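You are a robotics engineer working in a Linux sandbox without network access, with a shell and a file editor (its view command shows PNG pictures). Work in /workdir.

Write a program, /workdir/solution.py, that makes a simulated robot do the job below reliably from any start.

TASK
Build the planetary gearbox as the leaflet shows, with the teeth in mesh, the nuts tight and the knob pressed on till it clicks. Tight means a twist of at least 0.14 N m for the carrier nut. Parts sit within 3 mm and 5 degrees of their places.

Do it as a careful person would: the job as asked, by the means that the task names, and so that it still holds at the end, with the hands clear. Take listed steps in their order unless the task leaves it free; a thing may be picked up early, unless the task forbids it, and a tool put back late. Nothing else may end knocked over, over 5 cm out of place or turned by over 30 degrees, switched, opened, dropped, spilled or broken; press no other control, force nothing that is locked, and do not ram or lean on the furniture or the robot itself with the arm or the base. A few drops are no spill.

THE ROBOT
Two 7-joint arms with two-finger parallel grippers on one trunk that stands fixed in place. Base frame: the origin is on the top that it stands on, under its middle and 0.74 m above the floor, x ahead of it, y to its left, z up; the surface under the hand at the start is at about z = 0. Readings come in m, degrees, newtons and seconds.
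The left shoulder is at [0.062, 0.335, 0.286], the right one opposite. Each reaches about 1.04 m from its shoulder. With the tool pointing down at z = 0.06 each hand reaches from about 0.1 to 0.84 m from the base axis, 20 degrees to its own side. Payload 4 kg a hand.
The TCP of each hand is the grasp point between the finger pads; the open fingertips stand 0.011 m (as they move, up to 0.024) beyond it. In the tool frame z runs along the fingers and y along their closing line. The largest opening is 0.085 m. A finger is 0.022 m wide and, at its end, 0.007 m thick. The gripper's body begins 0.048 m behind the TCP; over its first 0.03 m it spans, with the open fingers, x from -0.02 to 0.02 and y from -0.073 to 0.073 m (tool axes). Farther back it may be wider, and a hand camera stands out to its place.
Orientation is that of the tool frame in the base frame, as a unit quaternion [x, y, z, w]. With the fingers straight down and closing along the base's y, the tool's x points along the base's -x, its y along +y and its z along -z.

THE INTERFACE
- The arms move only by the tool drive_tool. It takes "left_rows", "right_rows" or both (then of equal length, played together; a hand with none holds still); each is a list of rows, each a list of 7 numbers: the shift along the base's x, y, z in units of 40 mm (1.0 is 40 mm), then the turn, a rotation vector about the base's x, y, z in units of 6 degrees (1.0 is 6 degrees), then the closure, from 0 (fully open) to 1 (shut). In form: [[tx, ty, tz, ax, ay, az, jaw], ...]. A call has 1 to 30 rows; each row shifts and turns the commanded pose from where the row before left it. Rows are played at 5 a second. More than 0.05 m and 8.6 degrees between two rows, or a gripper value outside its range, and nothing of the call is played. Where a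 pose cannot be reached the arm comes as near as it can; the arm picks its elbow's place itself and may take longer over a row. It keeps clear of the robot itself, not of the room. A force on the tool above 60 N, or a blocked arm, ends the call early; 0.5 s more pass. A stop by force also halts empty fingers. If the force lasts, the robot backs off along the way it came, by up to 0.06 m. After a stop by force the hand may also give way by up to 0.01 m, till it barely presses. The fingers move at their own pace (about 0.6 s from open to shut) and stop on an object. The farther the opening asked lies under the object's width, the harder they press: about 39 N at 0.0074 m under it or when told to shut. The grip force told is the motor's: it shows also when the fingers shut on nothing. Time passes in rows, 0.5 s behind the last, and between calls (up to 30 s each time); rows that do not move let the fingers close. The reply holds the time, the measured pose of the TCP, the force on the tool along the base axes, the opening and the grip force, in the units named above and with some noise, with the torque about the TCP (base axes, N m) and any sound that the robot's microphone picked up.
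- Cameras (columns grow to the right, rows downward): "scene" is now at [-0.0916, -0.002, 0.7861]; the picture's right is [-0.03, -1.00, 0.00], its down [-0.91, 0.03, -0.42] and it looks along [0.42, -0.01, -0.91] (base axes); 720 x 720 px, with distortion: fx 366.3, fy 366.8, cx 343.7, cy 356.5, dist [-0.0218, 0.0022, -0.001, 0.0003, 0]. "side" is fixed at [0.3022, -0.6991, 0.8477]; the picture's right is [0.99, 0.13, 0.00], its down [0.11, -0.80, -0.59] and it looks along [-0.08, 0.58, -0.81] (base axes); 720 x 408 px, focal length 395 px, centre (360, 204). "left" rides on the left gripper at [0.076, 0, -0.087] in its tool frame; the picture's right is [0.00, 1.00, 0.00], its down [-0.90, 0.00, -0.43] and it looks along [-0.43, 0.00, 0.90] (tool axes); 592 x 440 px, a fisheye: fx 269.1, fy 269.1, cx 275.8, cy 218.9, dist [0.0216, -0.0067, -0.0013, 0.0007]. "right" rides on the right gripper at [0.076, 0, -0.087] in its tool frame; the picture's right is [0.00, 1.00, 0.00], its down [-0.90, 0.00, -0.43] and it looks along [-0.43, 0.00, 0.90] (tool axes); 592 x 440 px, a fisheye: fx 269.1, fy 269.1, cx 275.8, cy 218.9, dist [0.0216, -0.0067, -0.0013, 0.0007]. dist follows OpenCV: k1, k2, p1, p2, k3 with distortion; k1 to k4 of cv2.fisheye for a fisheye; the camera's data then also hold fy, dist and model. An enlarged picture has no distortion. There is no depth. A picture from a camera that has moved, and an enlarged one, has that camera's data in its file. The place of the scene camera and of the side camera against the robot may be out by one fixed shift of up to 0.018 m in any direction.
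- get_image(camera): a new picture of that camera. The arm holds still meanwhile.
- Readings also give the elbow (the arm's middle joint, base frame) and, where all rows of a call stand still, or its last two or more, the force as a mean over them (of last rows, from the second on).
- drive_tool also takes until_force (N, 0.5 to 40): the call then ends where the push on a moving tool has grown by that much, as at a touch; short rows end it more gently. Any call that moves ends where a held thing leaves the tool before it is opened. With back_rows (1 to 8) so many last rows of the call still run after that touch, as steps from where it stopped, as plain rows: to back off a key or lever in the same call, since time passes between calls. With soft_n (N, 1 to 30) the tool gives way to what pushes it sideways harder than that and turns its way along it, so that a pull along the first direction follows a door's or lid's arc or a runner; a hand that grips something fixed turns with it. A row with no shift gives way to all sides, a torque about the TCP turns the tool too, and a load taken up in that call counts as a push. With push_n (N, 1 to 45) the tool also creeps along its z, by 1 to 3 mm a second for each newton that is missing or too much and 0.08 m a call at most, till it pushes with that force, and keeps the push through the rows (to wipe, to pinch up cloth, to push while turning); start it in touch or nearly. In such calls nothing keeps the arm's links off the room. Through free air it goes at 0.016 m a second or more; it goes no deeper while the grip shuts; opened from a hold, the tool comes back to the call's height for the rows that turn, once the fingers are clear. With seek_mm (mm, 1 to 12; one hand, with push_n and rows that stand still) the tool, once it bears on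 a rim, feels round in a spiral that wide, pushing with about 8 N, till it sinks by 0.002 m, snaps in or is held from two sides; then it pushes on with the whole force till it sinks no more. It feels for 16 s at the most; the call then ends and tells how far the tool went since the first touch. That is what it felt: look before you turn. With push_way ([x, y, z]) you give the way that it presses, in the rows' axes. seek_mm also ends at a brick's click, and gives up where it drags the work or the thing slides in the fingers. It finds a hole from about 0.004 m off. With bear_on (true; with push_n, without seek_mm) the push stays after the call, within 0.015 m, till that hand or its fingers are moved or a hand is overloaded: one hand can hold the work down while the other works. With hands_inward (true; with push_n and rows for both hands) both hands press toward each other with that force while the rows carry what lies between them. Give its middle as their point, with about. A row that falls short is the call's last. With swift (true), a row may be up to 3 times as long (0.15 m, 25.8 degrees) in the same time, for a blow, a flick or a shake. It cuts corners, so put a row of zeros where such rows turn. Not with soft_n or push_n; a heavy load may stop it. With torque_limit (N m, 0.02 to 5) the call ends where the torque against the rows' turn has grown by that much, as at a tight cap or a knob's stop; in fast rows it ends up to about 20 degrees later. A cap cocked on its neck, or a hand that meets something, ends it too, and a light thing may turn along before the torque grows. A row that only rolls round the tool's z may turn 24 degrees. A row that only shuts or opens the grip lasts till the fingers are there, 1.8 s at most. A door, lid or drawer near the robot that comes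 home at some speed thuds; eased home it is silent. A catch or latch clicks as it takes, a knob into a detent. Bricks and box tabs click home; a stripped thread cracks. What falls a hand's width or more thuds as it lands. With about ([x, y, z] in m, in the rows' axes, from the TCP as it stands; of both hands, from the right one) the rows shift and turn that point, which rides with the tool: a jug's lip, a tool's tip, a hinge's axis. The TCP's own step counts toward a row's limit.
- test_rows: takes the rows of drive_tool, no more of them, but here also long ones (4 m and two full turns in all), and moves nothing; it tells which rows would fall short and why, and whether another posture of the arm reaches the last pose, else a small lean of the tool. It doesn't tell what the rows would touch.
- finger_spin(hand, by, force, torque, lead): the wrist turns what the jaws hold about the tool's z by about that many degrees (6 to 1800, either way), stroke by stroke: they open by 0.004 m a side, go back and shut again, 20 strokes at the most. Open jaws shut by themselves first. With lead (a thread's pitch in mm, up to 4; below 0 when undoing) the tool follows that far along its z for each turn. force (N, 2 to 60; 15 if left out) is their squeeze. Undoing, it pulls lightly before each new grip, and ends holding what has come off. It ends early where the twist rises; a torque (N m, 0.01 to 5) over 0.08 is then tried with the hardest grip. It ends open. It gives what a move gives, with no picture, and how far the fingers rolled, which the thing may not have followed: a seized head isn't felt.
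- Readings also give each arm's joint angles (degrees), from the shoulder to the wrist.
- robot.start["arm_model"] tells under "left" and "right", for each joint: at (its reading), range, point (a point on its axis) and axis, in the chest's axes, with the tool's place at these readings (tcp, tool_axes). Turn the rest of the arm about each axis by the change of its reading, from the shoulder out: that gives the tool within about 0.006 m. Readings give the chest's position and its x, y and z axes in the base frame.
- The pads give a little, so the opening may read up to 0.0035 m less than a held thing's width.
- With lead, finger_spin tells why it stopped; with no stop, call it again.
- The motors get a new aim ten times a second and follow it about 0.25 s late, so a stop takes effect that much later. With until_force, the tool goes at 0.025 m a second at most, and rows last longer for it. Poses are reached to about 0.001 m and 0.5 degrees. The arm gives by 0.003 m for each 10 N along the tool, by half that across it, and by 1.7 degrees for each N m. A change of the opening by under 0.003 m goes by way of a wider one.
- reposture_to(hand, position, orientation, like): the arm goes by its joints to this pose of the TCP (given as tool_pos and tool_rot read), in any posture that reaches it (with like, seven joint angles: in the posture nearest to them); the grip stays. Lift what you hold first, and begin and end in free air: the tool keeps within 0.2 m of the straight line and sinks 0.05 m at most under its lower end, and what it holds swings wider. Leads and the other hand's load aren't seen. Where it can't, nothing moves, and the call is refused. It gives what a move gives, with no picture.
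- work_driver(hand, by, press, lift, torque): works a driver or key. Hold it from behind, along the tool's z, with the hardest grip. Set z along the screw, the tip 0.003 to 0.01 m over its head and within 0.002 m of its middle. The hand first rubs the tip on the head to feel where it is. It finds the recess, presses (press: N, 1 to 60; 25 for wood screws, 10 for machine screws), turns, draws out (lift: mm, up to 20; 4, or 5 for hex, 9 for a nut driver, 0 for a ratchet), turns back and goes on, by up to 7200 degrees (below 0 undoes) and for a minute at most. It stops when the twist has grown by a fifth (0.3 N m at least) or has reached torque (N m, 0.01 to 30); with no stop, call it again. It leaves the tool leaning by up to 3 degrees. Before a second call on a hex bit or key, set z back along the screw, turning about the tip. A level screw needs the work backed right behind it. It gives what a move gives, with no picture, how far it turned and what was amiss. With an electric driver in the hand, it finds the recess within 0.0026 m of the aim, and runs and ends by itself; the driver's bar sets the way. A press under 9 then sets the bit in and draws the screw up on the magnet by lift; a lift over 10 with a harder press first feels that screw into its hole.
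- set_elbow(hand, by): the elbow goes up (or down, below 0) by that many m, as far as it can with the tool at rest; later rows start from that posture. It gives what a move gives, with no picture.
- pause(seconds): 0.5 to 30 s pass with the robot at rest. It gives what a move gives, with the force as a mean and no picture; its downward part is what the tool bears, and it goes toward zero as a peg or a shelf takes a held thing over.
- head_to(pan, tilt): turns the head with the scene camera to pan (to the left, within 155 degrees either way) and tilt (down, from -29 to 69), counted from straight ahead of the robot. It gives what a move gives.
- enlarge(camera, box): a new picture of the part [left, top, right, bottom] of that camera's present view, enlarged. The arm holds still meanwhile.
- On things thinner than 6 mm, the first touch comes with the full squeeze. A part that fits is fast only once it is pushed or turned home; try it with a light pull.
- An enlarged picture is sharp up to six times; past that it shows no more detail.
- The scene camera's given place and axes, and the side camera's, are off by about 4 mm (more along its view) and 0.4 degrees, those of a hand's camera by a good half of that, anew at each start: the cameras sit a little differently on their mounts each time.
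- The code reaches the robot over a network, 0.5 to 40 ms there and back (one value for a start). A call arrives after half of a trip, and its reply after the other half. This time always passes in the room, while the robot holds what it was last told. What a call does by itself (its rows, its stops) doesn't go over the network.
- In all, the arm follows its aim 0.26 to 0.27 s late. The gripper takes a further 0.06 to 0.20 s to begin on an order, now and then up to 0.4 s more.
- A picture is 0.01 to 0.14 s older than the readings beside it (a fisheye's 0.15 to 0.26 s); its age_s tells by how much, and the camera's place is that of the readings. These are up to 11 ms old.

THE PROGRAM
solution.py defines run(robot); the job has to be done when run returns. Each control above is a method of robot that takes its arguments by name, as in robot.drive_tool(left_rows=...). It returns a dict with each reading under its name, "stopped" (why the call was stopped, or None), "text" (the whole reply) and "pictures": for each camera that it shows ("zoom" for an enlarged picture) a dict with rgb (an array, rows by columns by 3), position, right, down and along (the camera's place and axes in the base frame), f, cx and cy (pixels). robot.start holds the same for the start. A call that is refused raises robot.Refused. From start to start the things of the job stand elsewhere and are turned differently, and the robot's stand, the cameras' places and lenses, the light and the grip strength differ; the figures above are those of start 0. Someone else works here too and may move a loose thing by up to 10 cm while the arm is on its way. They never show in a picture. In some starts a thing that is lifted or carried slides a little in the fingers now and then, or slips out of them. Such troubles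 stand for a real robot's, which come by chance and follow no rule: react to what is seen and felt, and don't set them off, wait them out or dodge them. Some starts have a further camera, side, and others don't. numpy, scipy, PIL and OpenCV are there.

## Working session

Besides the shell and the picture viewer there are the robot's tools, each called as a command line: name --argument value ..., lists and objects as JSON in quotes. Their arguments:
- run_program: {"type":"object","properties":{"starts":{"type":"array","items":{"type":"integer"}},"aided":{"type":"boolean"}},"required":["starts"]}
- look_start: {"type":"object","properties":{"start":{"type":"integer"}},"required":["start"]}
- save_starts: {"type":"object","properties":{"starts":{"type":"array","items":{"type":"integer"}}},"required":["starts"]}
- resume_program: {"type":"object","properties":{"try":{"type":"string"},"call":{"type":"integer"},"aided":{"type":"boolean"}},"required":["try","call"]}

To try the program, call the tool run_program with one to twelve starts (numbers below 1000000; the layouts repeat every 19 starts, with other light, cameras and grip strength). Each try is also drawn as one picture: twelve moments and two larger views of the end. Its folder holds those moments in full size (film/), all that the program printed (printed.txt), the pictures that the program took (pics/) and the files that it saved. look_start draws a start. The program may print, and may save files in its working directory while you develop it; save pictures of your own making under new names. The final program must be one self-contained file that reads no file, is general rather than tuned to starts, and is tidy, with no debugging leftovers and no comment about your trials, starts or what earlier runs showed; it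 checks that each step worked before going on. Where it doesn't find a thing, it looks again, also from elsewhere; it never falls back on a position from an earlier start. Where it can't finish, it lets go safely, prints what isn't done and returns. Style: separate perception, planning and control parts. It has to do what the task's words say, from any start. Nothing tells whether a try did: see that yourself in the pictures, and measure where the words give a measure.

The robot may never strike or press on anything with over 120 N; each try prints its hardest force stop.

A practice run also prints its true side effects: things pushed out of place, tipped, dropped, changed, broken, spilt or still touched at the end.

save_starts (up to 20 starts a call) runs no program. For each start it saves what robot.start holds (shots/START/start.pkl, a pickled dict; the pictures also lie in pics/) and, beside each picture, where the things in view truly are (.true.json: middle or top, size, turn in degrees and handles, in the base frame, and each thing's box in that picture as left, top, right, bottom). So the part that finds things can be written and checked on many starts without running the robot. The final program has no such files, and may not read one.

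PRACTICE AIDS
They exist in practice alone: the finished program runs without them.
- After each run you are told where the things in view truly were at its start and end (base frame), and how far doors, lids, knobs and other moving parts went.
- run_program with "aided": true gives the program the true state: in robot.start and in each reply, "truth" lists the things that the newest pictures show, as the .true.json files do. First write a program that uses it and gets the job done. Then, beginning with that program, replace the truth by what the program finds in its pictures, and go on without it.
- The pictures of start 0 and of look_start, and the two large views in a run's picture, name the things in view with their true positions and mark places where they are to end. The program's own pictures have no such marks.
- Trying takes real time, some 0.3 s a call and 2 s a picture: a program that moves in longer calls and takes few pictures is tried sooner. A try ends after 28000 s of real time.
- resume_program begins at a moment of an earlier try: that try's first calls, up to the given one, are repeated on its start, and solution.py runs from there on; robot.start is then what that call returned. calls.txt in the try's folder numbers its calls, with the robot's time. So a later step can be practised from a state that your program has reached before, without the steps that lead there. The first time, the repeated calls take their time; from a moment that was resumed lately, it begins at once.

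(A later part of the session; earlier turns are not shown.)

```bash
cd /workdir; cat src/e_job.py
```

```text
# ======================================================================
# Control: the job
# ======================================================================

SQUEEZE, LOOSEN = 16 * MM, 5 * MM     # openings under and over a part's width
STRADDLE = 12.5 * MM                  # an opening that clears a pin
THREAD_PITCH = 0.8                    # mm
NUT_TORQUE, LEAST_NUT_TORQUE = 0.2, 0.16
NEAR, WIDE = 0.025, 0.09              # spans in which a part is looked for from several sides
FAINT, CLEAR = 0.45, 0.68             # scores of a pose's fit
ATTEMPTS = 10
PATIENCE = 4800                       # seconds after which no further attempt is begun


class Job:
    """Works through the leaflet, checking each step."""

    def __init__(self, robot):
        self.link = Link(robot)
        self.arms = {side: Arm(self.link, side) for side in ('left', 'right')}
        self.eyes = Eyes(self.link, self.arms)
        self.scene = Scene()
        self.planner = Planner(self.arms, self.scene)
        self.grasp = None             # how a hand holds a part just now
        self.placed = None            # the stance in which a part was left on the next seat
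        self.last_held = None         # where a part last left the fingers
        self.deadline = self.link.reading['t'] + PATIENCE

    @property
    def late(self):
        return self.link.reading['t'] > self.deadline

    def run(self):
        try:
            self.retry(self.survey)
            for seat in LEAFLET:
                self.retry(self.build, seat)
        except Setback as setback:
            print(f'Giving up: {setback}. Not done:', ', '.join(seat.name for seat in LEAFLET[len(self.scene.built):]))
        self.withdraw()

    def retry(self, step, *arguments):
        for attempt in range(1, ATTEMPTS + 1):
            try:
                return step(*arguments)
            except Setback as setback:
                if self.late:
                    raise Setback('it takes too long') from setback
                if attempt == ATTEMPTS:
                    raise
                print(f'Trying again: {setback}')

    def withdraw(self):
        """Puts down what is held and takes both hands clear."""
        self.deadline = np.inf
        for step in ([self.put_down] if self.grasp else []) + [partial(self.park, arm) for arm in self.arms.values()]:
            try:
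                self.retry(step)
            except Setback as setback:
                print(f'Could not withdraw: {setback}')

    # ---------------------------------------------------------------- getting about

    def travel(self, arm, goal):
        """Takes an arm to a posture, with what it holds."""
        extra = finger_spheres(arm.width)
        if self.grasp and self.grasp.side == arm.side:
            extra = np.vstack([extra, self.grasp.load()])
        self.clear_table(arm)
        trouble = Setback(f'the {arm.side} arm has no free way')
        for route in islice(self.planner.routes(arm.side, goal, extra), 6):
            start = arm.posture
            try:
                for posture in route:
                    arm.take_posture(posture)
                return
            except Setback as setback:
                trouble = setback
                if abs(arm.posture - start).max() > 3:
                    break
        raise trouble

    def clear_table(self, arm):
        """Lifts a hand that is still down among the parts."""
        held = self.grasp and self.grasp.side == arm.side
        lowest = arm.position + arm.axes @ (self.grasp.hold if held else [0, 0, tip_reach(arm.width)])
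        if lowest[2] < HOVER - 0.006:
            arm.rise(arm.position[2] + HOVER - lowest[2])

    def hover(self, stance, foot, height=HOVER):
        """Brings a hand in a stance over a place."""
        arm = self.arms[stance.side]
        self.park(self.planner.other(arm.side))
        postures, reached = arm.kinematics.solve(stance.position(over(foot, height))[None], stance.axes[None])
        try:
            if not reached[0]:
                raise Setback(f'the {arm.side} arm does not reach')
            self.travel(arm, postures[0])
        except Setback:
            self.planner.avoid(stance, foot)
            raise

    def park(self, arm):
        if not arm.parked:
            self.travel(arm, self.planner.parking(arm.side))
            arm.parked = True

    # ---------------------------------------------------------------- finding things

    def survey(self):
        """Reads the room, and finds the kit with both hands' cameras high over the table."""
        feet = np.array([arm.kinematics.foot for arm in self.arms.values()])
        first = [self.eyes.overview('scene')]
        self.scene.room = read_room(first, feet)
        for arm in self.arms.values():
            self.park(arm)
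        overviews = [self.eyes.overview(name) for name in (*self.arms, 'scene')]
        self.scene.room = read_room(first + overviews, feet)
        for overview in overviews[:2]:
            self.scene.update(overview)
        known = [thing for thing in (self.scene.base, self.scene.rack, *self.scene.loose) if thing]
        head = overviews[2]
        head.view.camera.shift += camera_shift(head.view.origin, head.things(self.scene.room), known)
        self.scene.update(self.eyes.overview('scene'))
        for look in self.lookouts(45, -45, 0, 100, -100):
            if not self.scene.base or any(self.scene.lacks(part) for part in PARTS):
                with suppress(Setback):
                    look()
        if not self.scene.base:
            raise Setback('the base is nowhere to be seen')
        self.scene.surveyed = True

    def lookouts(self, *turns):
        return [partial(self.look_from_above, arm, turn) for turn in turns for arm in self.arms.values()]

    def look_from_above(self, arm, turn):
        self.park(self.planner.other(arm.side))
        if turn or not arm.parked:
            self.travel(arm, self.planner.parking(arm.side, turn))
        arm.parked = turn == 0
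        self.look_round(arm)

    def look_round(self, arm):
        for name in (arm.side, 'scene'):
            self.scene.update(self.eyes.overview(name))

    def account_for(self, part):
        """Looks further and further, till as many of a part are known as the kit has."""
        scene = self.scene
        places = [scene.base.foot] if self.last_held is None else [self.last_held, scene.base.foot]
        places += list(scene.rack.place(0.06 * unit([0, 180]))) if scene.rack else []
        places += list(scene.base.place(0.085 * unit([45, 135, 225, 315])))
        looks = self.lookouts(0) + [partial(self.study, part, place, WIDE) for place in places] + self.lookouts(45, -45, 100, -100)
        for _ in range(3 * len(looks)):
            thing = min(scene.lying(part, unsure=True), key=lambda thing: thing.doubt, default=None)
            if not scene.lacks(part) or not (thing or looks) or self.late:
                return
            with suppress(Setback):
                if thing:
                    scene.loose.remove(thing)
                    self.study(part, thing.footing, NEAR, thing)
                else:
                    looks.pop(0)()

    def study(self, part, place, span, supposed=None):
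        """Notes how a part lies that is within span of a place.

        One that shows only faintly, or from afar, counts once a second look has found it in the same pose.
        """
        views = self.views_of(place, span + part.radius + 0.005)
        thing, score = locate_stray(views, part, place, span, [thing for thing in self.scene.things() if not thing.unsure])
        if score > FAINT:
            thing.unsure = span == WIDE
            if thing.unsure or score > CLEAR or thing.agrees_with(supposed):
                self.scene.add(thing)

    def candidates(self, seat):
        """The parts to fetch for a seat, after a new look at the table. Those that lie on the base come first."""
        self.scene.update(self.eyes.overview('scene'))
        self.account_for(seat.part)
        things = [thing for thing in self.scene.lying(seat.part) if self.scene.seat_of(thing) in (None, seat)]
        things = [thing for thing in things if level_distance(thing.foot, self.scene.base.foot) < PLATE_HALF] or things
        if not things:
            raise Setback(f'no {seat.part.name} is to be seen')
        return [thing for thing in things if thing.doubt == min(other.doubt for other in things)]

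    def base_view(self, arm):
        corners = self.scene.base.place(outline(PLATE_HALF, PLATE_HALF, 3)[0])
        return self.eyes.close_up(arm, np.column_stack([corners[:, :2], np.zeros(12), np.full(12, PLATE_TOP)]), 0.012)

    def lose_base(self, arm):
        self.scene.base.exact = False
        self.look_round(arm)
        raise Setback('the base is not where it was')

    def measure_base(self, arm):
        """Measures the base from where the hand hovers over it."""
        view, base = self.base_view(arm), self.scene.base
        found = base.exact and locate_base([view], base) or locate_base([view], base, (12, 6, 3, 1.5))
        if not found:
            self.lose_base(arm)
        self.scene.base = found

    def calibrate(self, arm):
        """Learns how a hand's camera sits, from pictures of the base from three sides, unless that is known."""
        if self.eyes.cameras[arm.side].calibrated:
            return
        base, views = self.scene.base, []
        for stance in self.planner.outlooks(arm.side, base.foot):
            self.hover(stance, base.foot)
            views.append(self.base_view(arm))
        rough = views and locate_base(views[:1], base, (12, 6, 3))
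        found = rough and locate_base(views, rough, (8, 4, 2, 1.5), calibrate=True)
        if not found:
            self.lose_base(arm)
        self.scene.base = found if self.scene.built else turn_to_pins(views, found)
        self.eyes.cameras[arm.side].calibrated = True

    def views_of(self, place, span):
        """Pictures of a place from several sides."""
        options = [self.planner.outlooks(side, place, (-20, 0, 25, 50)) for side in self.arms]
        stances = min(options, key=lambda stances: sum(min(stance.cost, 5) - 8 for stance in stances))
        if not stances:
            raise Setback('neither hand gets a close look')
        arm, views = self.arms[stances[0].side], []
        self.calibrate(arm)
        arm.set_opening(FULL_OPENING)
        for stance in stances:
            self.hover(stance, place)
            views.append(self.eyes.close_up(arm, np.array([[*place[:2], span, height] for height in (0, 0.05)]), 0))
        return views

    # ---------------------------------------------------------------- fetching

    def fetch(self, seat):
        """Gets a part for a seat into a hand that can put it there, unless one has fallen onto it."""
        for _ in range(6):
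            things = self.candidates(seat)
            stances = [stance for side in self.arms for stance in self.planner.insertions(side, seat)]
            if stances and self.scene.seat_of(things[0]):
                self.scene.loose.remove(things[0])
                self.placed = min(stances, key=lambda stance: stance.cost)
                return
            thing, stance = self.planner.fetch(things, seat)
            arm = self.arms[stance.side]
            self.calibrate(arm)
            if stance.drag is not None:
                self.nudge(arm, thing, stance)
                continue
            self.take(arm, thing, stance)
            if not stance.rough:
                return
            self.put_down(seat)
        raise Setback(f'the {seat.part.name} stays awkward to take')

    def approach(self, arm, thing, stance):
        self.clear_table(arm)
        arm.set_opening(stance.opening)
        self.hover(stance, thing.footing, max(HOVER, thing.footing[2] + 0.05))

    def nudge(self, arm, thing, stance):
        """Drags a part a little way with the fingertips."""
        self.approach(arm, thing, stance)
        position = stance.position(thing.footing)
        arm.move(position + 0.04 * UP, stance.axes)
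        self.planner.avoid(stance, thing.footing)
        thing.unsure = True
        if arm.feel_down(position[2] - 0.008, 3):
            arm.drag(stance.drag, 3)
            thing.foot = thing.foot + stance.drag / 2
        self.clear_table(arm)

    def examine(self, arm, thing, grasp):
        """Measures an upright part that the hand hovers over. Gives the grasp that fits it."""
        part = thing.kind
        span = 0.014 if part is BEARING else 0.022
        view = self.eyes.close_up(arm, thing.solids(), span + 0.004)
        found = locate_part(view, thing, span, turn=8 if part.period else 0)
        if not found:
            thing.unsure = True
            self.planner.avoid(grasp, thing.footing)
            self.scene.update(self.eyes.overview(arm.side))
            raise Setback(f'the {part.name} is not where it was')
        thing.foot, thing.yaw, thing.exact, thing.doubt = over(found.foot, thing.foot[2]), found.yaw, True, 0
        return self.planner.refit(grasp, thing)

    def take(self, arm, thing, grasp):
        self.approach(arm, thing, grasp)
        if not (grasp.rough and thing.exact):
            grasp = self.examine(arm, thing, grasp)
        position = grasp.position(thing.footing)
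        try:
            arm.move(position + 0.05 * UP, grasp.axes)
            if arm.feel_down(position[2], 8, pace=4 * MM):
                if arm.position[2] > position[2] + (9 if grasp.rough else 1.5) * MM:
                    raise Setback(f'the fingers met something beside the {grasp.part.name}')
                arm.shift(0.7 * MM * UP)
            arm.set_opening(grasp.width - SQUEEZE)
            if not arm.holds(grasp):
                raise Setback(f'the fingers did not close on the {grasp.part.name}')
        except Setback:
            thing.unsure = True
            self.planner.avoid(grasp, thing.footing)
            arm.set_opening(grasp.opening)
            self.clear_table(arm)
            raise
        self.scene.loose.remove(thing)
        self.grasp = grasp
        with self.holding():
            arm.rise(position[2] + 0.015, pace=5 * MM)
            self.clear_table(arm)

    @contextmanager
    def holding(self, over_seat=None):
        """Watches for the loss of the held part. From a stance over its seat it may have fallen onto that."""
        arm, grasp = self.arms[self.grasp.side], self.grasp
        try:
            yield
        finally:
            if self.grasp and not arm.holds(grasp):
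                self.grasp, self.placed, self.last_held = None, over_seat, arm.position
                arm.set_opening(grasp.width + LOOSEN)
                raise Setback(f'the {grasp.part.name} slipped out of the fingers')

    def let_go(self, arm):
        grasp, self.grasp, self.last_held = self.grasp, None, arm.position
        arm.set_opening(max(grasp.width, arm.width) + LOOSEN)

    def put_down(self, seat=None):
        """Sets the held part on a free place, from where it can be taken for a seat."""
        grasp, arm = self.grasp, self.arms[self.grasp.side]
        spots = self.planner.spots(grasp, Thing(grasp.part, arm.position), seat)
        if not spots:
            raise Setback(f'there is no room to put the {grasp.part.name} down')
        _, foot, stance = spots[0]
        with self.holding():
            self.hover(stance, foot)
            position = stance.position(foot)
            arm.move(position + 0.02 * UP)
            arm.feel_down(position[2] - 0.012, 3, pace=1.5 * MM)
        self.let_go(arm)
        self.scene.loose.append(stance.thing(foot))
        arm.set_opening(max(stance.opening, arm.opening))
        self.clear_table(arm)

    # ---------------------------------------------------------------- fitting

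    def build(self, seat):
        """Brings a part to its seat and makes sure that it sits there."""
        if not self.placed and not self.grasp:
            self.fetch(seat)
        if self.grasp:
            self.place(seat)
        thing = self.inspect(seat)
        if seat.part is NUT and seat.holds(thing, self.scene.base, proud=9 * MM):
            self.tighten(seat, thing)
            if not seat.holds(self.inspect(seat), self.scene.base):
                raise Setback(f'the {seat.name} is not all the way down')
        elif not seat.holds(thing, self.scene.base):
            thing.unsure, self.placed = True, None
            self.scene.loose.append(thing)
            raise Setback(f'the {seat.name} does not sit right')
        self.scene.built.append(seat)
        self.placed = None

    def place(self, seat):
        """Leaves the held part on its seat."""
        arm = self.arms[self.grasp.side]
        stances = self.planner.insertions(arm.side, seat, (self.grasp.sign,)) if not self.grasp.rough else []
        if not stances:
            self.put_down(seat)
            raise Setback(f'the {seat.part.name} needs another grasp')
        stance = min(stances, key=lambda s: s.cost + np.linalg.norm(rotation_between(arm.axes, s.axes)) / 300)
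        with self.holding():
            self.hover(stance, seat.foot(self.scene.base, seat.release))
        with self.holding(stance):
            hold = self.align(arm, seat, stance)
            self.link.clicks = 0
            self.insert(arm, seat, hold)
            if seat.part is KNOB:
                self.press_home(arm, seat, hold)
        self.let_go(arm)
        self.placed = stance

    def align(self, arm, seat, stance):
        """Brings the held part just over its seat. Gives the way from the TCP to its foot."""
        part = seat.part
        self.measure_base(arm)
        expected = Thing(part, arm.position + arm.axes @ stance.hold, heading_of(arm.axes[:, 0]) - 90 * stance.sign, True)
        view = self.eyes.close_up(arm, expected.solids(), 0.008)
        held = locate_part(view, expected, 0.005, hinge=arm.axes[:, 1], slack=(1.5 * MM, 0.7, 0.3), turn=2 if part.period else 0)
        if not held or np.linalg.norm(held.foot - expected.foot) > 4 * MM or held.lean[2, 2] < np.cos(np.radians(3)):
            self.put_down(seat)
            raise Setback(f'the {part.name} sits askew in the fingers')
        turn = spin(UP, np.float64(nearest(self.scene.base.yaw - held.yaw, 0, part.period) if part.period else 0))
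        hold = turn @ (held.foot - arm.position)
        arm.move(seat.foot(self.scene.base, seat.entry + 5 * MM) - hold, turn @ arm.aim_axes)
        return hold

    def insert(self, arm, seat, hold):
        """Lowers the held part onto its seat. Where it is stopped, it gives way to the side and is jiggled."""
        bottom, stops = seat.release - hold[2], []
        while arm.feel_down(bottom, 4) and arm.position[2] > bottom + 1.5 * MM:
            stuck = sum(arm.position[2] > stop - 1.5 * MM for stop in stops)
            if stuck == 5 or len(stops) == 15:
                if arm.position[2] + hold[2] < seat.entry - 2.5 * MM:
                    return
                self.clear_table(arm)
                raise Setback(f'the {seat.part.name} does not go onto its seat')
            stops.append(arm.position[2])
            arm.shift(-2 * MM * UP)
            force = arm.force()
            aside = np.clip(force * GIVE, -MM, MM) * [1, 1, 0]
            if force[2] > 1.5 or stuck:
                arm.jiggle(aside, (0.8 + 0.4 * stuck) * MM, seat.part.twist)
            else:
                arm.shift(aside)

    def press_home(self, arm, seat, hold):
        """Presses the knob down till it clicks."""
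        for force in (10, 20, 35):
            if not self.link.clicks:
                arm.feel_down(seat.height - hold[2] - 0.012, force, pace=1.5 * MM)

    def tighten(self, seat, nut):
        """Runs a nut down its thread, till it has twice been found tight."""
        arm, height, verdicts = self.arms[self.placed.side], min(nut.foot[2], seat.release), 0
        arm.set_opening(self.placed.opening)
        for _ in range(10):
            position = self.placed.position(seat.foot(self.scene.base, max(height, seat.height + 0.5 * MM)))
            arm.move(np.append(position[:2], max(arm.position[2], position[2])))
            if arm.feel_down(position[2], 6):
                raise Setback(f'the fingers met something beside the {seat.name}')
            verdicts += arm.screw(900, THREAD_PITCH, NUT_TORQUE) >= LEAST_NUT_TORQUE
            if verdicts == 2:
                return
            height -= 900 / 360 * THREAD_PITCH * MM
        raise Setback(f'the {seat.name} does not come tight')

    def feel_height(self, arm, seat):
        """The height of a round part's foot on its seat, by a touch to both sides of the pin. It is pressed if it stands proud."""
        arm.set_opening(STRADDLE)
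        reach = seat.part.paint[:, 3].max() + tip_reach(STRADDLE)
        arm.move(seat.foot(self.scene.base, seat.entry + reach + 4 * MM))
        arm.feel_down(seat.height + reach - 4 * MM, 3)
        if arm.position[2] - reach > seat.height + MM and seat.part is not NUT:
            arm.feel_down(seat.height + reach - 12 * MM, 25 if seat.part is KNOB else 12, pace=MM)
            arm.shift(8 * MM * UP)
            arm.feel_down(seat.height + reach - 4 * MM, 3)
        height = arm.position[2] - reach
        self.clear_table(arm)
        return height

    def inspect(self, seat):
        """Measures the part that was left on a seat, if need be from several sides."""
        arm = self.arms[self.placed.side]
        self.calibrate(arm)
        if arm.opening < seat.part.width + LOOSEN / 2:
            arm.set_opening(seat.part.width + LOOSEN)
        others = [stance for stance in self.planner.insertions(arm.side, seat)
                  if abs(nearest(stance.facing - self.placed.facing, 0)) > 50]
        for stance in [self.placed] + others[:2]:
            self.hover(stance, seat.foot(self.scene.base, seat.release))
            self.measure_base(arm)
            bulk = [Thing(seat.part, seat.foot(self.scene.base, height), self.scene.base.yaw, True).solids()
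                    for height in (seat.height, seat.entry)]
            thing = locate_on_seat(self.eyes.close_up(arm, np.vstack(bulk), 0.01), seat, self.scene.base)
            if thing:
                self.placed = stance
                if not seat.part.offset and seat.holds(thing, self.scene.base, proud=HOVER):
                    thing.foot[2] = self.feel_height(arm, seat)
                return thing
        self.placed = None
        raise Setback(f'the {seat.part.name} is not on its seat')


def run(robot):
    Job(robot).run()
```

```bash
cd /workdir; for s in 157 158 159 160 163; do echo == $s; grep -v '^$' runs/033_start$s/log.txt | cut -c1-190 | head -48; done
```

```text
== 157
  #2 get_image {'camera': 'scene'}
  #3 t10.1 repost l n1 d[0.0, 0.0, 0.0] r0  p[298.0, 330.0, 603.7] w85.2 F[0.3, 0.5, -0.5] q[1, -15, 1, 65, 0, 110, 0]
  #4 t17.7 repost r n1 d[0.0, 0.0, 0.0] r0  p[297.8, -327.7, 603.4] w85.4 F[-0.6, 0.8, -0.1] q[2, -15, 1, 65, 1, 110, 0]
  #6 get_image {'camera': 'left'}
  #8 get_image {'camera': 'right'}
  #10 get_image {'camera': 'scene'}
  SCENE bas(346,201) rac(235,-7) bea(187,-81) bea(211,-44) bea(235,-7) bea(259,30) bea(283,67) rin(198,393) sun(478,76) pla(76,445) pla(375,650) pla(427,467) car(371,43) kno(470,333) nut(358
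  SCENE bas(346,201) rac(235,-7) bea(187,-81) bea(211,-44) bea(235,-7) bea(259,30) bea(283,67) rin(198,393) sun(478,76) pla(76,445) pla(375,650) pla(427,467) car(371,43) kno(470,333) nut(358
  #12 get_image {'camera': 'scene'}
  SCENE bas(346,201) rac(235,-7) bea(187,-81) bea(211,-44) bea(235,-7) bea(259,30) bea(283,67) rin(198,393) sun(478,76) pla(76,445) pla(375,650) pla(427,467) car(371,43) kno(470,333) nut(358
 hover nut left f-124 t0 s1 c1.6 at [346.0, 201.0, 0.0]
  #13 t35.9 repost l n1 d[0.0, 0.0, 0.0] r0  p[345.7, 200.8, 115.4] w85.2 F[0.2, 0.2, 0.2] q[22, 19, -2, 127, 1, 34, 99]
  #15 enlarge {'camera': 'left', 'box': [133, 43, 411, 312]}
 hover nut left f-24 t0 s1 c1.0 at [346.0, 201.0, 0.0]
  #16 t42.8 repost l n1 d[0.0, 0.0, 0.0] r0  p[346.1, 201.1, 115.2] w85.2 F[-0.4, -0.2, -0.4] q[25, 19, 1, 127, -1, 34, 2]
  #18 enlarge {'camera': 'left', 'box': [133, 51, 402, 309]}
 hover nut left f76 t0 s1 c1.6 at [346.0, 201.0, 0.0]
  #19 t49.6 repost l n1 d[0.0, 0.0, 0.0] r0  p[345.8, 200.9, 115.5] w85.2 F[-0.4, -0.6, -0.2] q[26, 19, 3, 127, -2, 34, -98]
  #21 enlarge {'camera': 'left', 'box': [138, 62, 392, 302]}
  BASE 1 ((12, 6, 3),) ([346.05, 201.27], 88.77, 'moved', [0.05, 0.27], -0.73) 
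  BASE 3 ((8, 4, 2, 1.5),) ([346.14, 202.59], 88.78, 'moved', [0.09, 1.31], 0.02) ('cam', [1.35, -0.63, 2.78, -0.38, -1.78, -1.47])
  #22 t52.7 drive_ l n3 d[0.0, 0.0, 0.0] r0.0  p[345.8, 200.9, 115.5] w40.6 F[-0.05, 0.0, 0.03] 
 hover planet gear left f20 t-40 s1 c12.0 rough w28+12 risk9.7 at [427.0, 467.0, 0.0]
  #23 t58.5 repost l n1 d[0.0, 0.0, 0.0] r0  p[433.3, 469.3, 123.0] w40.6 F[-0.6, 0.3, 0.5] q[-21, 53, -1, 71, 1, 96, 0]
  #25 enlarge {'camera': 'left', 'box': [200, 47, 348, 161]}
  FIT planet span 0.022 guess [427.3, 467.0, 0.0] -> ([-1.78, -0.15, 0.05], 'yaw', 0.0, 'lean', [-0.0, 0.0, 0.0]) 0.73 0.1s
    TRUE [-2.3, 0.0] z [0.0, 22.0] tilt 0 yaw -44.0
  #26 t64.1 drive_ l n4 d[-1.8, -0.2, -35.1] r0.0  p[432.0, 469.6, 87.1] w40.6 F[0.1, -0.4, -0.1] 
  #27 t67.2 drive_ l n13 d[0.0, 0.0, -50.0] r0.0 {'until_force': 8} p[432.0, 470.3, 38.4] w40.6 F[-0.5, 0.8, 0.6] 
  #28 t68.8 drive_ l n3 d[0.0, 0.0, 0.0] r0.0  p[432.1, 470.3, 38.3] w11.9 F[-0.34, -0.03, 0.05] 
  #29 t70.3 drive_ l n3 d[0.0, 0.0, 0.0] r0.0  p[432.1, 470.3, 38.3] w40.1 F[0.08, -0.19, -0.29] 
  #30 t72.5 drive_ l n8 d[0.0, 0.0, 63.9] r0.0  p[432.6, 467.7, 103.0] w40.1 F[0.0, -0.1, -0.3] 
PRINT FAILED the fingers did not close on the planet gear
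  #31 t76.4 repost l n1 d[0.0, 0.0, 0.0] r0  p[297.6, 329.0, 603.4] w40.1 F[-0.5, 0.5, 0.5] q[-1, -15, 0, 65, 0, 110, 0]
== 158
  #2 get_image {'camera': 'scene'}
  #3 t9.4 repost l n1 d[0.0, 0.0, 0.0] r0  p[227.4, 161.2, 603.4] w85.2 F[1.5, 0.1, -0.2] q[47, -15, 1, 65, 1, 110, 0]
  #4 t17.2 repost r n1 d[0.0, 0.0, 0.0] r0  p[289.4, -266.9, 603.5] w85.4 F[0.2, 0.9, -0.7] q[14, -15, 0, 65, -1, 110, 0]
  #6 get_image {'camera': 'left'}
  #8 get_image {'camera': 'right'}
  #10 get_image {'camera': 'scene'}
  SCENE bas(278,153) rac(126,-34) bea(64,-96) bea(95,-65) bea(126,-34) bea(157,-3) bea(188,28) rin(345,346) sun(416,222) pla(358,23) pla(479,262) pla(479,433) car(267,-40) kno(305,-196) nut(
  SCENE =
  #12 get_image {'camera': 'scene'}
  SCENE bas(278,153) rac(126,-34) bea(64,-96) bea(95,-65) bea(126,-34) bea(157,-3) bea(188,28) rin(345,346) sun(416,222) pla(358,23) pla(479,262) pla(479,433) car(267,-40) kno(305,-196) nut(
 hover nut left f-139 t0 s1 c1.7 at [278.0, 153.0, 0.0]
  #13 t36.0 repost l n1 d[0.0, 0.0, 0.0] r0  p[278.0, 152.7, 115.7] w85.2 F[-0.1, -0.1, -0.5] q[37, 16, -3, 132, 2, 32, 98]
  #15 enlarge {'camera': 'left', 'box': [148, 77, 391, 294]}
 hover nut left f-39 t0 s1 c1.0 at [278.0, 153.0, 0.0]
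  #16 t42.8 repost l n1 d[0.0, 0.0, 0.0] r0  p[277.8, 152.9, 115.5] w85.2 F[0.6, 0.1, -0.5] q[38, 16, 0, 132, 0, 32, 0]
  #18 enlarge {'camera': 'left', 'box': [161, 76, 404, 295]}
 hover nut left f61 t0 s1 c1.7 at [278.0, 153.0, 0.0]
  #19 t49.6 repost l n1 d[0.0, 0.0, 0.0] r0  p[278.2, 153.2, 115.4] w85.2 F[-0.4, -0.6, -0.4] q[40, 16, 2, 132, -1, 32, -99]
  #21 enlarge {'camera': 'left', 'box': [158, 61, 413, 303]}
  BASE 1 ((12, 6, 3),) ([282.54, 147.77], 45.35, 'moved', [4.54, -5.23], -0.15) 
  BASE 3 ((8, 4, 2, 1.5),) ([279.59, 148.55], 45.38, 'moved', [-2.95, 0.77], 0.03) ('cam', [1.3, 0.42, -2.36, 4.89, 2.82, -0.05])
  #22 t52.6 drive_ l n3 d[0.0, 0.0, 0.0] r0.0  p[278.1, 153.5, 115.2] w40.3 F[0.0, -0.12, 0.27] 
 hover planet gear left f-10 t-40 s1 c12.0 rough w28+12 risk9.7 at [479.0, 262.0, 0.0]
  #23 t58.4 repost l n1 d[0.0, 0.0, 0.0] r0  p[485.7, 260.2, 123.2] w40.3 F[-0.6, 1.1, -0.5] q[9, 57, 0, 62, 0, 101, 0]
  #25 enlarge {'camera': 'left', 'box': [201, 54, 344, 164]}
  FIT planet span 0.022 guess [478.8, 261.6, 0.0] -> ([1.02, -2.49, 0.05], 'yaw', -0.0, 'lean', [0.0, 0.0, 0.0]) 0.73 0.1s
    TRUE [1.2, -2.6] z [0.0, 22.0] tilt 0 yaw -48.0
  #26 t64.5 drive_ l n4 d[1.4, -2.7, -35.2] r-0.0  p[486.7, 258.3, 88.5] w40.3 F[-0.7, 0.9, 0.8] 
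  #27 t67.6 drive_ l n13 d[0.0, 0.0, -50.0] r0.0 {'until_force': 8} p[486.8, 257.6, 38.6] w40.3 F[-0.9, -0.1, 0.5] 
  #28 t69.0 drive_ l n3 d[0.0, 0.0, 0.0] r0.0  p[486.7, 257.6, 38.5] w28.3 F[-0.07, 0.04, 0.3] 
  #29 t70.7 drive_ l n6 d[0.0, 0.0, 15.0] r0.0  p[487.7, 257.9, 53.5] w28.3 F[-0.2, -0.2, 0.0] 
  #30 t73.0 drive_ l n9 d[0.0, 0.0, 70.0] r0.0  p[486.9, 257.9, 124.1] w28.3 F[1.7, 0.1, 0.6] 
 hover planet gear left f220 t55 s1 c11.4 rough w28+12 risk6.8 at [460.0, 140.0, 0.0]
  #31 t83.3 repost l n1 d[0.0, 0.0, 0.0] r0  p[485.1, 161.3, 107.9] w28.3 F[0.0, 0.7, -0.3] q[-1, 63, -4, 66, -30, 97, 148]
  #32 t85.2 drive_ l n7 d[0.4, -0.2, -65.2] r0.0  p[485.2, 161.0, 42.5] w28.3 F[0.2, 0.7, 0.1] 
  #33 t88.7 drive_ l n22 d[0.0, 0.0, -32.0] r0.0 {'until_force': 3} p[485.8, 160.9, 24.5] w28.3 F[-0.9, 0.0, 1.1]  stopped in row 15 (left hand): the force on the tool changed by as much as 
  #34 t90.3 drive_ l n3 d[0.0, 0.0, 0.0] r0.0  p[485.8, 160.9, 24.5] w33.2 F[-0.21, -0.07, 0.1] 
  #35 t91.6 drive_ l n3 d[0.0, 0.0, 0.0] r0.0  p[485.8, 160.9, 24.5] w39.9 F[-0.18, 0.01, -0.1] 
  #36 t93.9 drive_ l n9 d[0.0, 0.0, 73.2] r0.0  p[486.4, 161.4, 97.6] w39.9 F[0.0, -0.8, -0.2] 
PRINT SPOILT planet gear
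  #38 get_image {'camera': 'scene'}
  SCENE bas(280,149) rac(126,-34) bea(64,-96) bea(95,-65) bea(126,-34) bea(157,-3) bea(188,28) rin(345,346) sun(416,222)?? pla(358,23) pla(479,433) car(267,-40) kno(305,-196) nut(88,-173) nu
 hover nut right f-35 t0 s1 c1.6 at [280.0, 149.0, 0.0]
  #39 t104.5 repost l n1 d[0.0, 0.0, 0.0] r0  p[227.1, 161.4, 603.7] w39.9 F[-0.4, -1.0, 0.2] q[44, -15, -1, 65, 0, 110, 1]
  #40 t110.2 repost r n1 d[0.0, 0.0, 0.0] r0  p[279.7, 148.7, 115.6] w85.4 F[-1.1, -0.5, -0.5] q[66, 40, 1, 86, -1, 54, -99]
  #42 enlarge {'camera': 'right', 'box': [163, 69, 409, 300]}
 hover nut right f65 t0 s1 c1.0 at [280.0, 149.0, 0.0]
  #43 t117.0 repost r n1 d[0.0, 0.0, 0.0] r0  p[279.6, 148.6, 115.9] w85.4 F[0.0, 0.1, 0.3] q[64, 40, -2, 85, 2, 54, -1]
== 159
  #2 get_image {'camera': 'scene'}
  #3 t10.2 repost l n1 d[0.0, 0.0, 0.0] r0  p[297.8, 328.3, 603.5] w85.2 F[-0.4, 0.4, 1.1] q[0, -15, 0, 65, 0, 110, 0]
  #4 t17.6 repost r n1 d[0.0, 0.0, 0.0] r0  p[297.8, -329.1, 603.6] w85.2 F[0.0, 0.5, 0.4] q[1, -15, 0, 65, 0, 110, 0]
  #6 get_image {'camera': 'left'}
  #8 get_image {'camera': 'right'}
  #10 get_image {'camera': 'scene'}
  SCENE bas(281,206) rin(227,427) sun(348,405) pla(415,155) pla(454,394) car(436,53) kno(374,-55) nut(220,57) nut(370,87) nut(475,-100)
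  SCENE bas(281,206) rac(283,-43) rin(227,427) sun(348,405) pla(415,155) pla(454,394) car(436,53) kno(374,-55) nut(220,57) nut(370,87) nut(475,-100) bea(278,-131) bea(280,-87) bea(283,-43) b
  #12 get_image {'camera': 'scene'}
  SCENE =
  #13 t29.1 repost l n1 d[0.0, 0.0, 0.0] r0  p[228.2, 497.3, 603.3] w85.2 F[0.1, -0.4, 0.4] q[-43, -15, 1, 65, 1, 110, -1]
  #15 get_image {'camera': 'left'}
  SCENE bas(281,206) rac(283,-43) rin(227,427) sun(348,405) pla(415,155) pla(454,394) car(436,53) kno(374,-55) nut(220,57) nut(370,87) nut(475,-100) bea(278,-131) bea(280,-87) bea(283,-43) b
  #17 get_image {'camera': 'scene'}
  SCENE =
 hover nut left f-129 t0 s1 c2.0 at [281.0, 206.0, 0.0]
  #18 t39.9 repost l n1 d[0.0, 0.0, 0.0] r0  p[361.7, 364.9, 315.7] w85.2 F[0.8, 1.2, -1.1] q[-13, 0, -7, 105, 0, 75, 50]
  #19 t43.2 repost l n1 d[0.0, 0.0, 0.0] r0  p[280.8, 206.2, 115.4] w85.2 F[-0.3, 0.0, 0.1] q[27, 13, -2, 137, 1, 30, 99]
  #21 enlarge {'camera': 'left', 'box': [132, 42, 414, 313]}
 hover nut left f-29 t0 s1 c1.3 at [281.0, 206.0, 0.0]
  #22 t50.0 repost l n1 d[0.0, 0.0, 0.0] r0  p[281.1, 206.5, 115.4] w85.2 F[0.3, 0.0, 0.0] q[30, 13, 2, 137, -1, 31, 2]
  #24 enlarge {'camera': 'left', 'box': [133, 46, 407, 310]}
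 hover nut left f71 t0 s1 c2.0 at [281.0, 206.0, 0.0]
  #25 t56.8 repost l n1 d[0.0, 0.0, 0.0] r0  p[281.1, 206.2, 115.3] w85.2 F[0.9, 1.0, 0.3] q[30, 13, 1, 137, 0, 30, -99]
  #27 enlarge {'camera': 'left', 'box': [135, 56, 398, 306]}
  BASE 1 ((12, 6, 3),) ([283.13, 211.02], -0.55, 'moved', [2.13, 5.02], -0.55) 
  BASE 3 ((8, 4, 2, 1.5),) ([281.9, 208.34], -0.54, 'moved', [-1.24, -2.68], 0.0) ('cam', [-0.25, 0.17, -4.89, 1.56, -3.62, -1.73])
  #28 t60.0 drive_ l n3 d[0.0, 0.0, 0.0] r0.0  p[281.1, 206.2, 115.2] w39.6 F[0.01, 0.04, -0.24] 
 hover planet gear left f-60 t-40 s1 c12.1 rough w28+12 risk9.7 at [415.0, 155.0, 0.0]
  #29 t66.6 repost l n1 d[0.0, 0.0, 0.0] r0  p[417.9, 149.5, 123.4] w39.6 F[-0.1, -0.4, 0.4] q[37, 51, -1, 76, 15, 91, 17]
  #31 enlarge {'camera': 'left', 'box': [207, 53, 346, 163]}
  FIT planet span 0.022 guess [414.7, 155.4, 0.0] -> ([2.09, 1.22, -0.08], 'yaw', 0.0, 'lean', [-0.0, -0.0, 0.0]) 0.64 0.1s
    TRUE [1.3, 1.6] z [0.0, 22.0] tilt 0 yaw 44.0
  #32 t73.5 drive_ l n4 d[1.8, 1.3, -34.7] r0.0  p[419.2, 151.3, 88.7] w39.6 F[-0.7, 0.5, -0.2] 
  #33 t76.6 drive_ l n13 d[0.0, 0.0, -50.0] r0.0 {'until_force': 8} p[420.7, 150.9, 38.1] w39.6 F[-0.2, -0.4, 0.9] 
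  #34 t78.1 drive_ l n3 d[0.0, 0.0, 0.0] r0.0  p[420.9, 151.0, 38.5] w27.9 F[0.33, 0.13, 0.91] 
  #35 t79.9 drive_ l n6 d[0.0, 0.0, 15.0] r0.0  p[419.9, 151.6, 54.5] w27.9 F[0.0, -0.1, 0.1] 
  #36 t82.2 drive_ l n9 d[0.0, 0.0, 70.0] r0.0  p[419.9, 149.8, 124.6] w27.9 F[0.4, 0.1, 0.3] 
 hover planet gear left f200 t55 s1 c10.8 rough w28+12 risk6.8 at [370.0, -190.0, 0.0]
  #37 t91.7 repost l n1 d[0.0, 0.0, 0.0] r0  p[400.5, -178.9, 108.0] w27.9 F[0.0, 0.9, -0.4] q[35, 79, -5, 26, -41, 106, 122]
  #38 t93.7 drive_ l n7 d[-0.3, 0.1, -64.7] r0.0  p[400.6, -179.1, 44.4] w27.9 F[0.5, -0.3, -0.1] 
  #39 t97.3 drive_ l n22 d[0.0, 0.0, -32.0] r0.0 {'until_force': 3} p[400.7, -178.7, 25.1] w27.9 F[-0.4, -1.0, 1.5]  stopped in row 15 (left hand): the force on the tool changed by as much a
  #40 t99.0 drive_ l n3 d[0.0, 0.0, 0.0] r0.0  p[400.7, -178.6, 25.1] w40.5 F[0.15, -0.08, 0.17] 
  #41 t100.2 drive_ l n3 d[0.0, 0.0, 0.0] r0.0  p[400.0, -178.8, 24.9] w40.5 F[0.13, -0.26, 0.19] 
  #42 t102.5 drive_ l n9 d[0.0, 0.0, 73.0] r0.0  p[400.8, -178.4, 97.1] w40.5 F[-0.8, 0.2, 0.6] 
PRINT SPOILT planet gear
  #44 get_image {'camera': 'scene'}
  SCENE bas(282,208) rac(283,-43) rin(227,427) sun(348,405) pla(454,394) car(436,53) kno(374,-55) nut(220,57) nut(370,87) nut(475,-100) bea(278,-131) bea(280,-87) bea(283,-43) bea(286,1) bea
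== 160
  #2 get_image {'camera': 'scene'}
  #3 t9.9 repost l n1 d[0.0, 0.0, 0.0] r0  p[297.4, 330.2, 603.6] w85.0 F[0.7, 0.1, 0.2] q[-2, -15, -1, 65, 0, 110, 1]
  #4 t17.3 repost r n1 d[0.0, 0.0, 0.0] r0  p[297.2, -327.3, 604.0] w85.4 F[0.2, -0.3, 0.1] q[0, -15, 0, 65, 0, 110, 0]
  #6 get_image {'camera': 'left'}
  #8 get_image {'camera': 'right'}
  #10 get_image {'camera': 'scene'}
  SCENE bas(270,9) rac(301,-220) bea(282,-306) bea(291,-263) bea(301,-220) bea(311,-177) bea(320,-134) rin(295,210) sun(253,446) pla(319,340) pla(452,248) pla(536,301) car(451,-129) kno(384,
  SCENE bas(270,9) rac(301,-220) bea(282,-306) bea(291,-263) bea(301,-220) bea(311,-177) bea(320,-134) rin(295,210) sun(253,446) pla(319,340) pla(452,248) pla(536,301) car(451,-129) kno(384,
  #12 get_image {'camera': 'scene'}
  SCENE =
 hover nut left f-157 t0 s1 c1.6 at [270.0, 9.0, 0.0]
  #13 t36.3 repost l n1 d[0.0, 0.0, 0.0] r0  p[270.3, 9.0, 115.5] w85.0 F[0.4, -0.6, 0.4] q[56, 26, 0, 114, 0, 40, 101]
  #15 enlarge {'camera': 'left', 'box': [138, 42, 418, 313]}
 hover nut left f-57 t0 s1 c1.0 at [270.0, 9.0, 0.0]
  #16 t43.2 repost l n1 d[0.0, 0.0, 0.0] r0  p[269.9, 8.9, 115.4] w85.0 F[-0.7, -0.1, -0.5] q[56, 26, 0, 114, 0, 40, 0]
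  #18 enlarge {'camera': 'left', 'box': [132, 42, 414, 313]}
 hover nut left f43 t0 s1 c1.6 at [270.0, 9.0, 0.0]
  #19 t50.1 repost l n1 d[0.0, 0.0, 0.0] r0  p[270.0, 9.3, 115.9] w85.0 F[0.0, 0.3, 0.5] q[57, 25, 1, 115, 0, 40, -99]
  #21 enlarge {'camera': 'left', 'box': [132, 45, 410, 311]}
  BASE 1 ((12, 6, 3),) ([268.69, 6.58], 75.09, 'moved', [-1.31, -2.42], -0.41) 
  BASE 3 ((8, 4, 2, 1.5),) ([270.71, 8.66], 75.05, 'moved', [2.03, 2.08], -0.04) ('cam', [0.79, 0.9, 3.72, 1.83, 0.73, 0.26])
  #22 t53.4 drive_ l n3 d[0.0, 0.0, 0.0] r0.0  p[269.9, 9.4, 115.7] w39.4 F[-0.09, 0.08, 0.08] 
 hover planet gear left f40 t-40 s1 c12.2 rough w28+12 risk9.7 at [452.0, 248.0, 0.0]
  #23 t57.9 repost l n1 d[0.0, 0.0, 0.0] r0  p[456.5, 251.9, 123.9] w39.4 F[-0.4, 0.0, 0.5] q[-5, 48, 0, 83, -21, 84, -26]
  #25 enlarge {'camera': 'left', 'box': [200, 44, 348, 159]}
  FIT planet span 0.022 guess [451.8, 247.7, 0.0] -> ([-2.03, -2.38, 0.02], 'yaw', -0.0, 'lean', [-0.0, 0.0, 0.0]) 0.66 0.1s
    TRUE [-1.8, -1.7] z [0.0, 22.0] tilt 0 yaw 133.0
  #26 t64.0 drive_ l n4 d[-2.1, -2.0, -34.8] r-0.0  p[454.7, 249.9, 88.7] w39.4 F[0.4, 0.7, -0.6] 
  #27 t67.1 drive_ l n13 d[0.0, 0.0, -50.0] r0.0 {'until_force': 8} p[454.8, 250.0, 38.6] w39.4 F[0.1, 0.4, 0.3] 
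  #28 t68.7 drive_ l n3 d[0.0, 0.0, 0.0] r0.0  p[454.8, 250.2, 38.7] w28.3 F[-0.1, 0.16, 0.4] 
  #29 t70.5 drive_ l n6 d[0.0, 0.0, 15.0] r0.0  p[454.7, 250.2, 54.3] w28.3 F[0.0, 0.2, 0.0] 
  #30 t72.8 drive_ l n9 d[0.0, 0.0, 70.0] r0.0  p[455.1, 250.0, 124.6] w28.3 F[-0.2, 0.6, 0.3] 
 hover planet gear left f240 t55 s1 c11.7 rough w28+12 risk6.8 at [400.0, -40.0, 0.0]
  #31 t82.5 repost l n1 d[0.0, 0.0, 0.0] r0  p[423.5, 10.1, 110.0] w11.7 F[-0.6, -0.4, -0.5] q[10, 45, -5, 105, -58, 56, 141] stopped (left hand): the held thing left the tool; the commanded
  #32 t84.0 drive_ l n3 d[0.0, 0.0, 0.0] r0.0  p[423.3, 9.8, 110.2] w32.9 F[-0.12, -0.26, -0.08] 
PRINT FAILED the planet gear slipped out of the fingers
  #33 t91.9 repost l n1 d[0.0, 0.0, 0.0] r0  p[297.1, 330.2, 603.2] w32.9 F[-0.2, 0.1, 0.2] q[0, -15, 0, 65, 0, 110, 0]
== 163
  #2 get_image {'camera': 'scene'}
  #3 t9.8 repost l n1 d[0.0, 0.0, 0.0] r0  p[297.5, 329.4, 603.0] w85.5 F[0.2, -0.2, 0.3] q[1, -15, 0, 65, 0, 110, 0]
  #4 t17.3 repost r n1 d[0.0, 0.0, 0.0] r0  p[297.3, -327.8, 603.1] w85.2 F[-0.1, 0.6, 0.7] q[1, -15, 0, 65, 0, 110, 0]
  #6 get_image {'camera': 'left'}
  #8 get_image {'camera': 'right'}
  #10 get_image {'camera': 'scene'}
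  SCENE bas(318,207) rac(321,-3) bea(337,-90) bea(329,-46) bea(321,-3) bea(313,40) bea(305,84) rin(227,449) sun(137,230) pla(369,380) pla(459,289) pla(519,505) car(468,96) kno(412,-9) nut(22
  SCENE =
  #12 get_image {'camera': 'scene'}
  SCENE bas(318,207) rac(321,-3) bea(337,-90) bea(329,-46) bea(321,-3) bea(313,40) bea(305,84) rin(227,449) sun(137,230) pla(369,380) pla(459,289) pla(519,505) car(468,96) kno(412,-9) nut(22
 hover nut left f-125 t0 s1 c1.6 at [318.0, 207.0, 0.0]
  #13 t35.8 repost l n1 d[0.0, 0.0, 0.0] r0  p[318.0, 207.2, 115.6] w85.5 F[-0.5, -0.2, 0.8] q[23, 16, -3, 131, 2, 32, 98]
  #15 enlarge {'camera': 'left', 'box': [133, 41, 415, 312]}
 hover nut left f-25 t0 s1 c1.0 at [318.0, 207.0, 0.0]
  #16 t42.6 repost l n1 d[0.0, 0.0, 0.0] r0  p[318.2, 207.4, 115.5] w85.5 F[-0.1, 0.8, -0.3] q[25, 16, 0, 131, 0, 33, 1]
  #18 enlarge {'camera': 'left', 'box': [132, 45, 408, 311]}
 hover nut left f75 t0 s1 c1.6 at [318.0, 207.0, 0.0]
  #19 t49.4 repost l n1 d[0.0, 0.0, 0.0] r0  p[318.3, 207.6, 115.3] w85.5 F[0.3, -0.3, 0.2] q[26, 16, 2, 132, -1, 32, -99]
  #21 enlarge {'camera': 'left', 'box': [135, 55, 399, 307]}
  BASE 1 ((12, 6, 3),) ([319.95, 205.5], 5.11, 'moved', [1.95, -1.5], 0.11) 
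  BASE 3 ((8, 4, 2, 1.5),) ([319.21, 205.15], 5.12, 'moved', [-0.75, -0.35], 0.02) ('cam', [0.38, 0.31, -1.49, 0.71, -0.07, -0.46])
  #22 t52.5 drive_ l n3 d[0.0, 0.0, 0.0] r0.0  p[318.3, 207.5, 115.3] w40.2 F[-0.07, 0.09, -0.12] 
 hover planet gear left f120 t-40 s1 c12.2 rough w28+12 risk9.7 at [459.0, 289.0, 0.0]
  #23 t56.7 repost l n1 d[0.0, 0.0, 0.0] r0  p[455.6, 294.5, 123.1] w40.2 F[0.2, 0.0, -0.2] q[-26, 30, -1, 128, -70, 42, -34]
  #25 enlarge {'camera': 'left', 'box': [205, 50, 347, 163]}
  FIT planet span 0.022 guess [458.9, 288.8, 0.0] -> ([0.01, -0.91, -0.03], 'yaw', -0.0, 'lean', [0.0, 0.0, 0.0]) 0.65 0.1s
    TRUE [0.1, -1.8] z [0.0, 22.0] tilt 0 yaw -50.0
  #26 t62.8 drive_ l n4 d[0.3, -0.9, -35.0] r-0.0  p[455.5, 294.2, 88.0] w40.2 F[0.1, -1.0, -0.1] 
  #27 t65.9 drive_ l n13 d[0.0, 0.0, -50.0] r0.0 {'until_force': 8} p[455.9, 294.3, 38.2] w40.2 F[-0.7, -0.2, 0.6] 
  #28 t67.7 drive_ l n3 d[0.0, 0.0, 0.0] r0.0  p[455.9, 294.3, 38.4] w28.0 F[-0.22, 0.08, 0.52] 
  #29 t69.4 drive_ l n6 d[0.0, 0.0, 15.0] r0.0  p[456.1, 293.5, 53.7] w28.0 F[-0.6, -0.2, -0.4] 
  #30 t71.8 drive_ l n9 d[0.0, 0.0, 70.0] r0.0  p[455.2, 293.5, 124.4] w28.0 F[0.0, 0.2, -0.4] 
 hover planet gear left f240 t55 s1 c10.8 rough w28+12 risk6.8 at [400.0, -190.0, 0.0]
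  REFUSED reposture_to reposture_to was refused: it found no way there; nothing moved
  REFUSED reposture_to reposture_to was refused: it found no way there; nothing moved
  REFUSED reposture_to reposture_to was refused: it found no way there; nothing moved
  REFUSED reposture_to reposture_to was refused: it found no way there; nothing moved
  #31 t80.3 repost l n1 d[0.0, 0.0, 0.0] r0  p[228.8, 322.5, 343.9] w28.0 F[0.2, -0.1, -0.2] q[3, -20, 1, 115, 0, 85, 50]
  #32 t85.5 repost l n1 d[0.0, 0.0, 0.0] r0  p[416.5, -161.4, 108.4] w12.4 F[-0.5, 0.7, -0.4] q[30, 56, 2, 83, -66, 66, 134] heard: thud
  #33 t86.2 drive_ l n7 d[0.3, 0.0, -65.0] r0.0  p[416.5, -161.5, 108.5] w12.4 F[-0.5, 0.2, 1.0]  stopped in row 1 (left hand): the held thing left the tool; the commanded pose is now the me
  #34 t87.8 drive_ l n3 d[0.0, 0.0, 0.0] r0.0  p[416.5, -161.4, 108.4] w33.3 F[0.02, -0.04, 0.13] 
PRINT FAILED the planet gear slipped out of the fingers
  #35 t95.2 repost l n1 d[0.0, 0.0, 0.0] r0  p[298.0, 328.2, 602.9] w33.3 F[0.5, -0.1, -0.5] q[-2, -15, -1, 65, -1, 110, 1]
```

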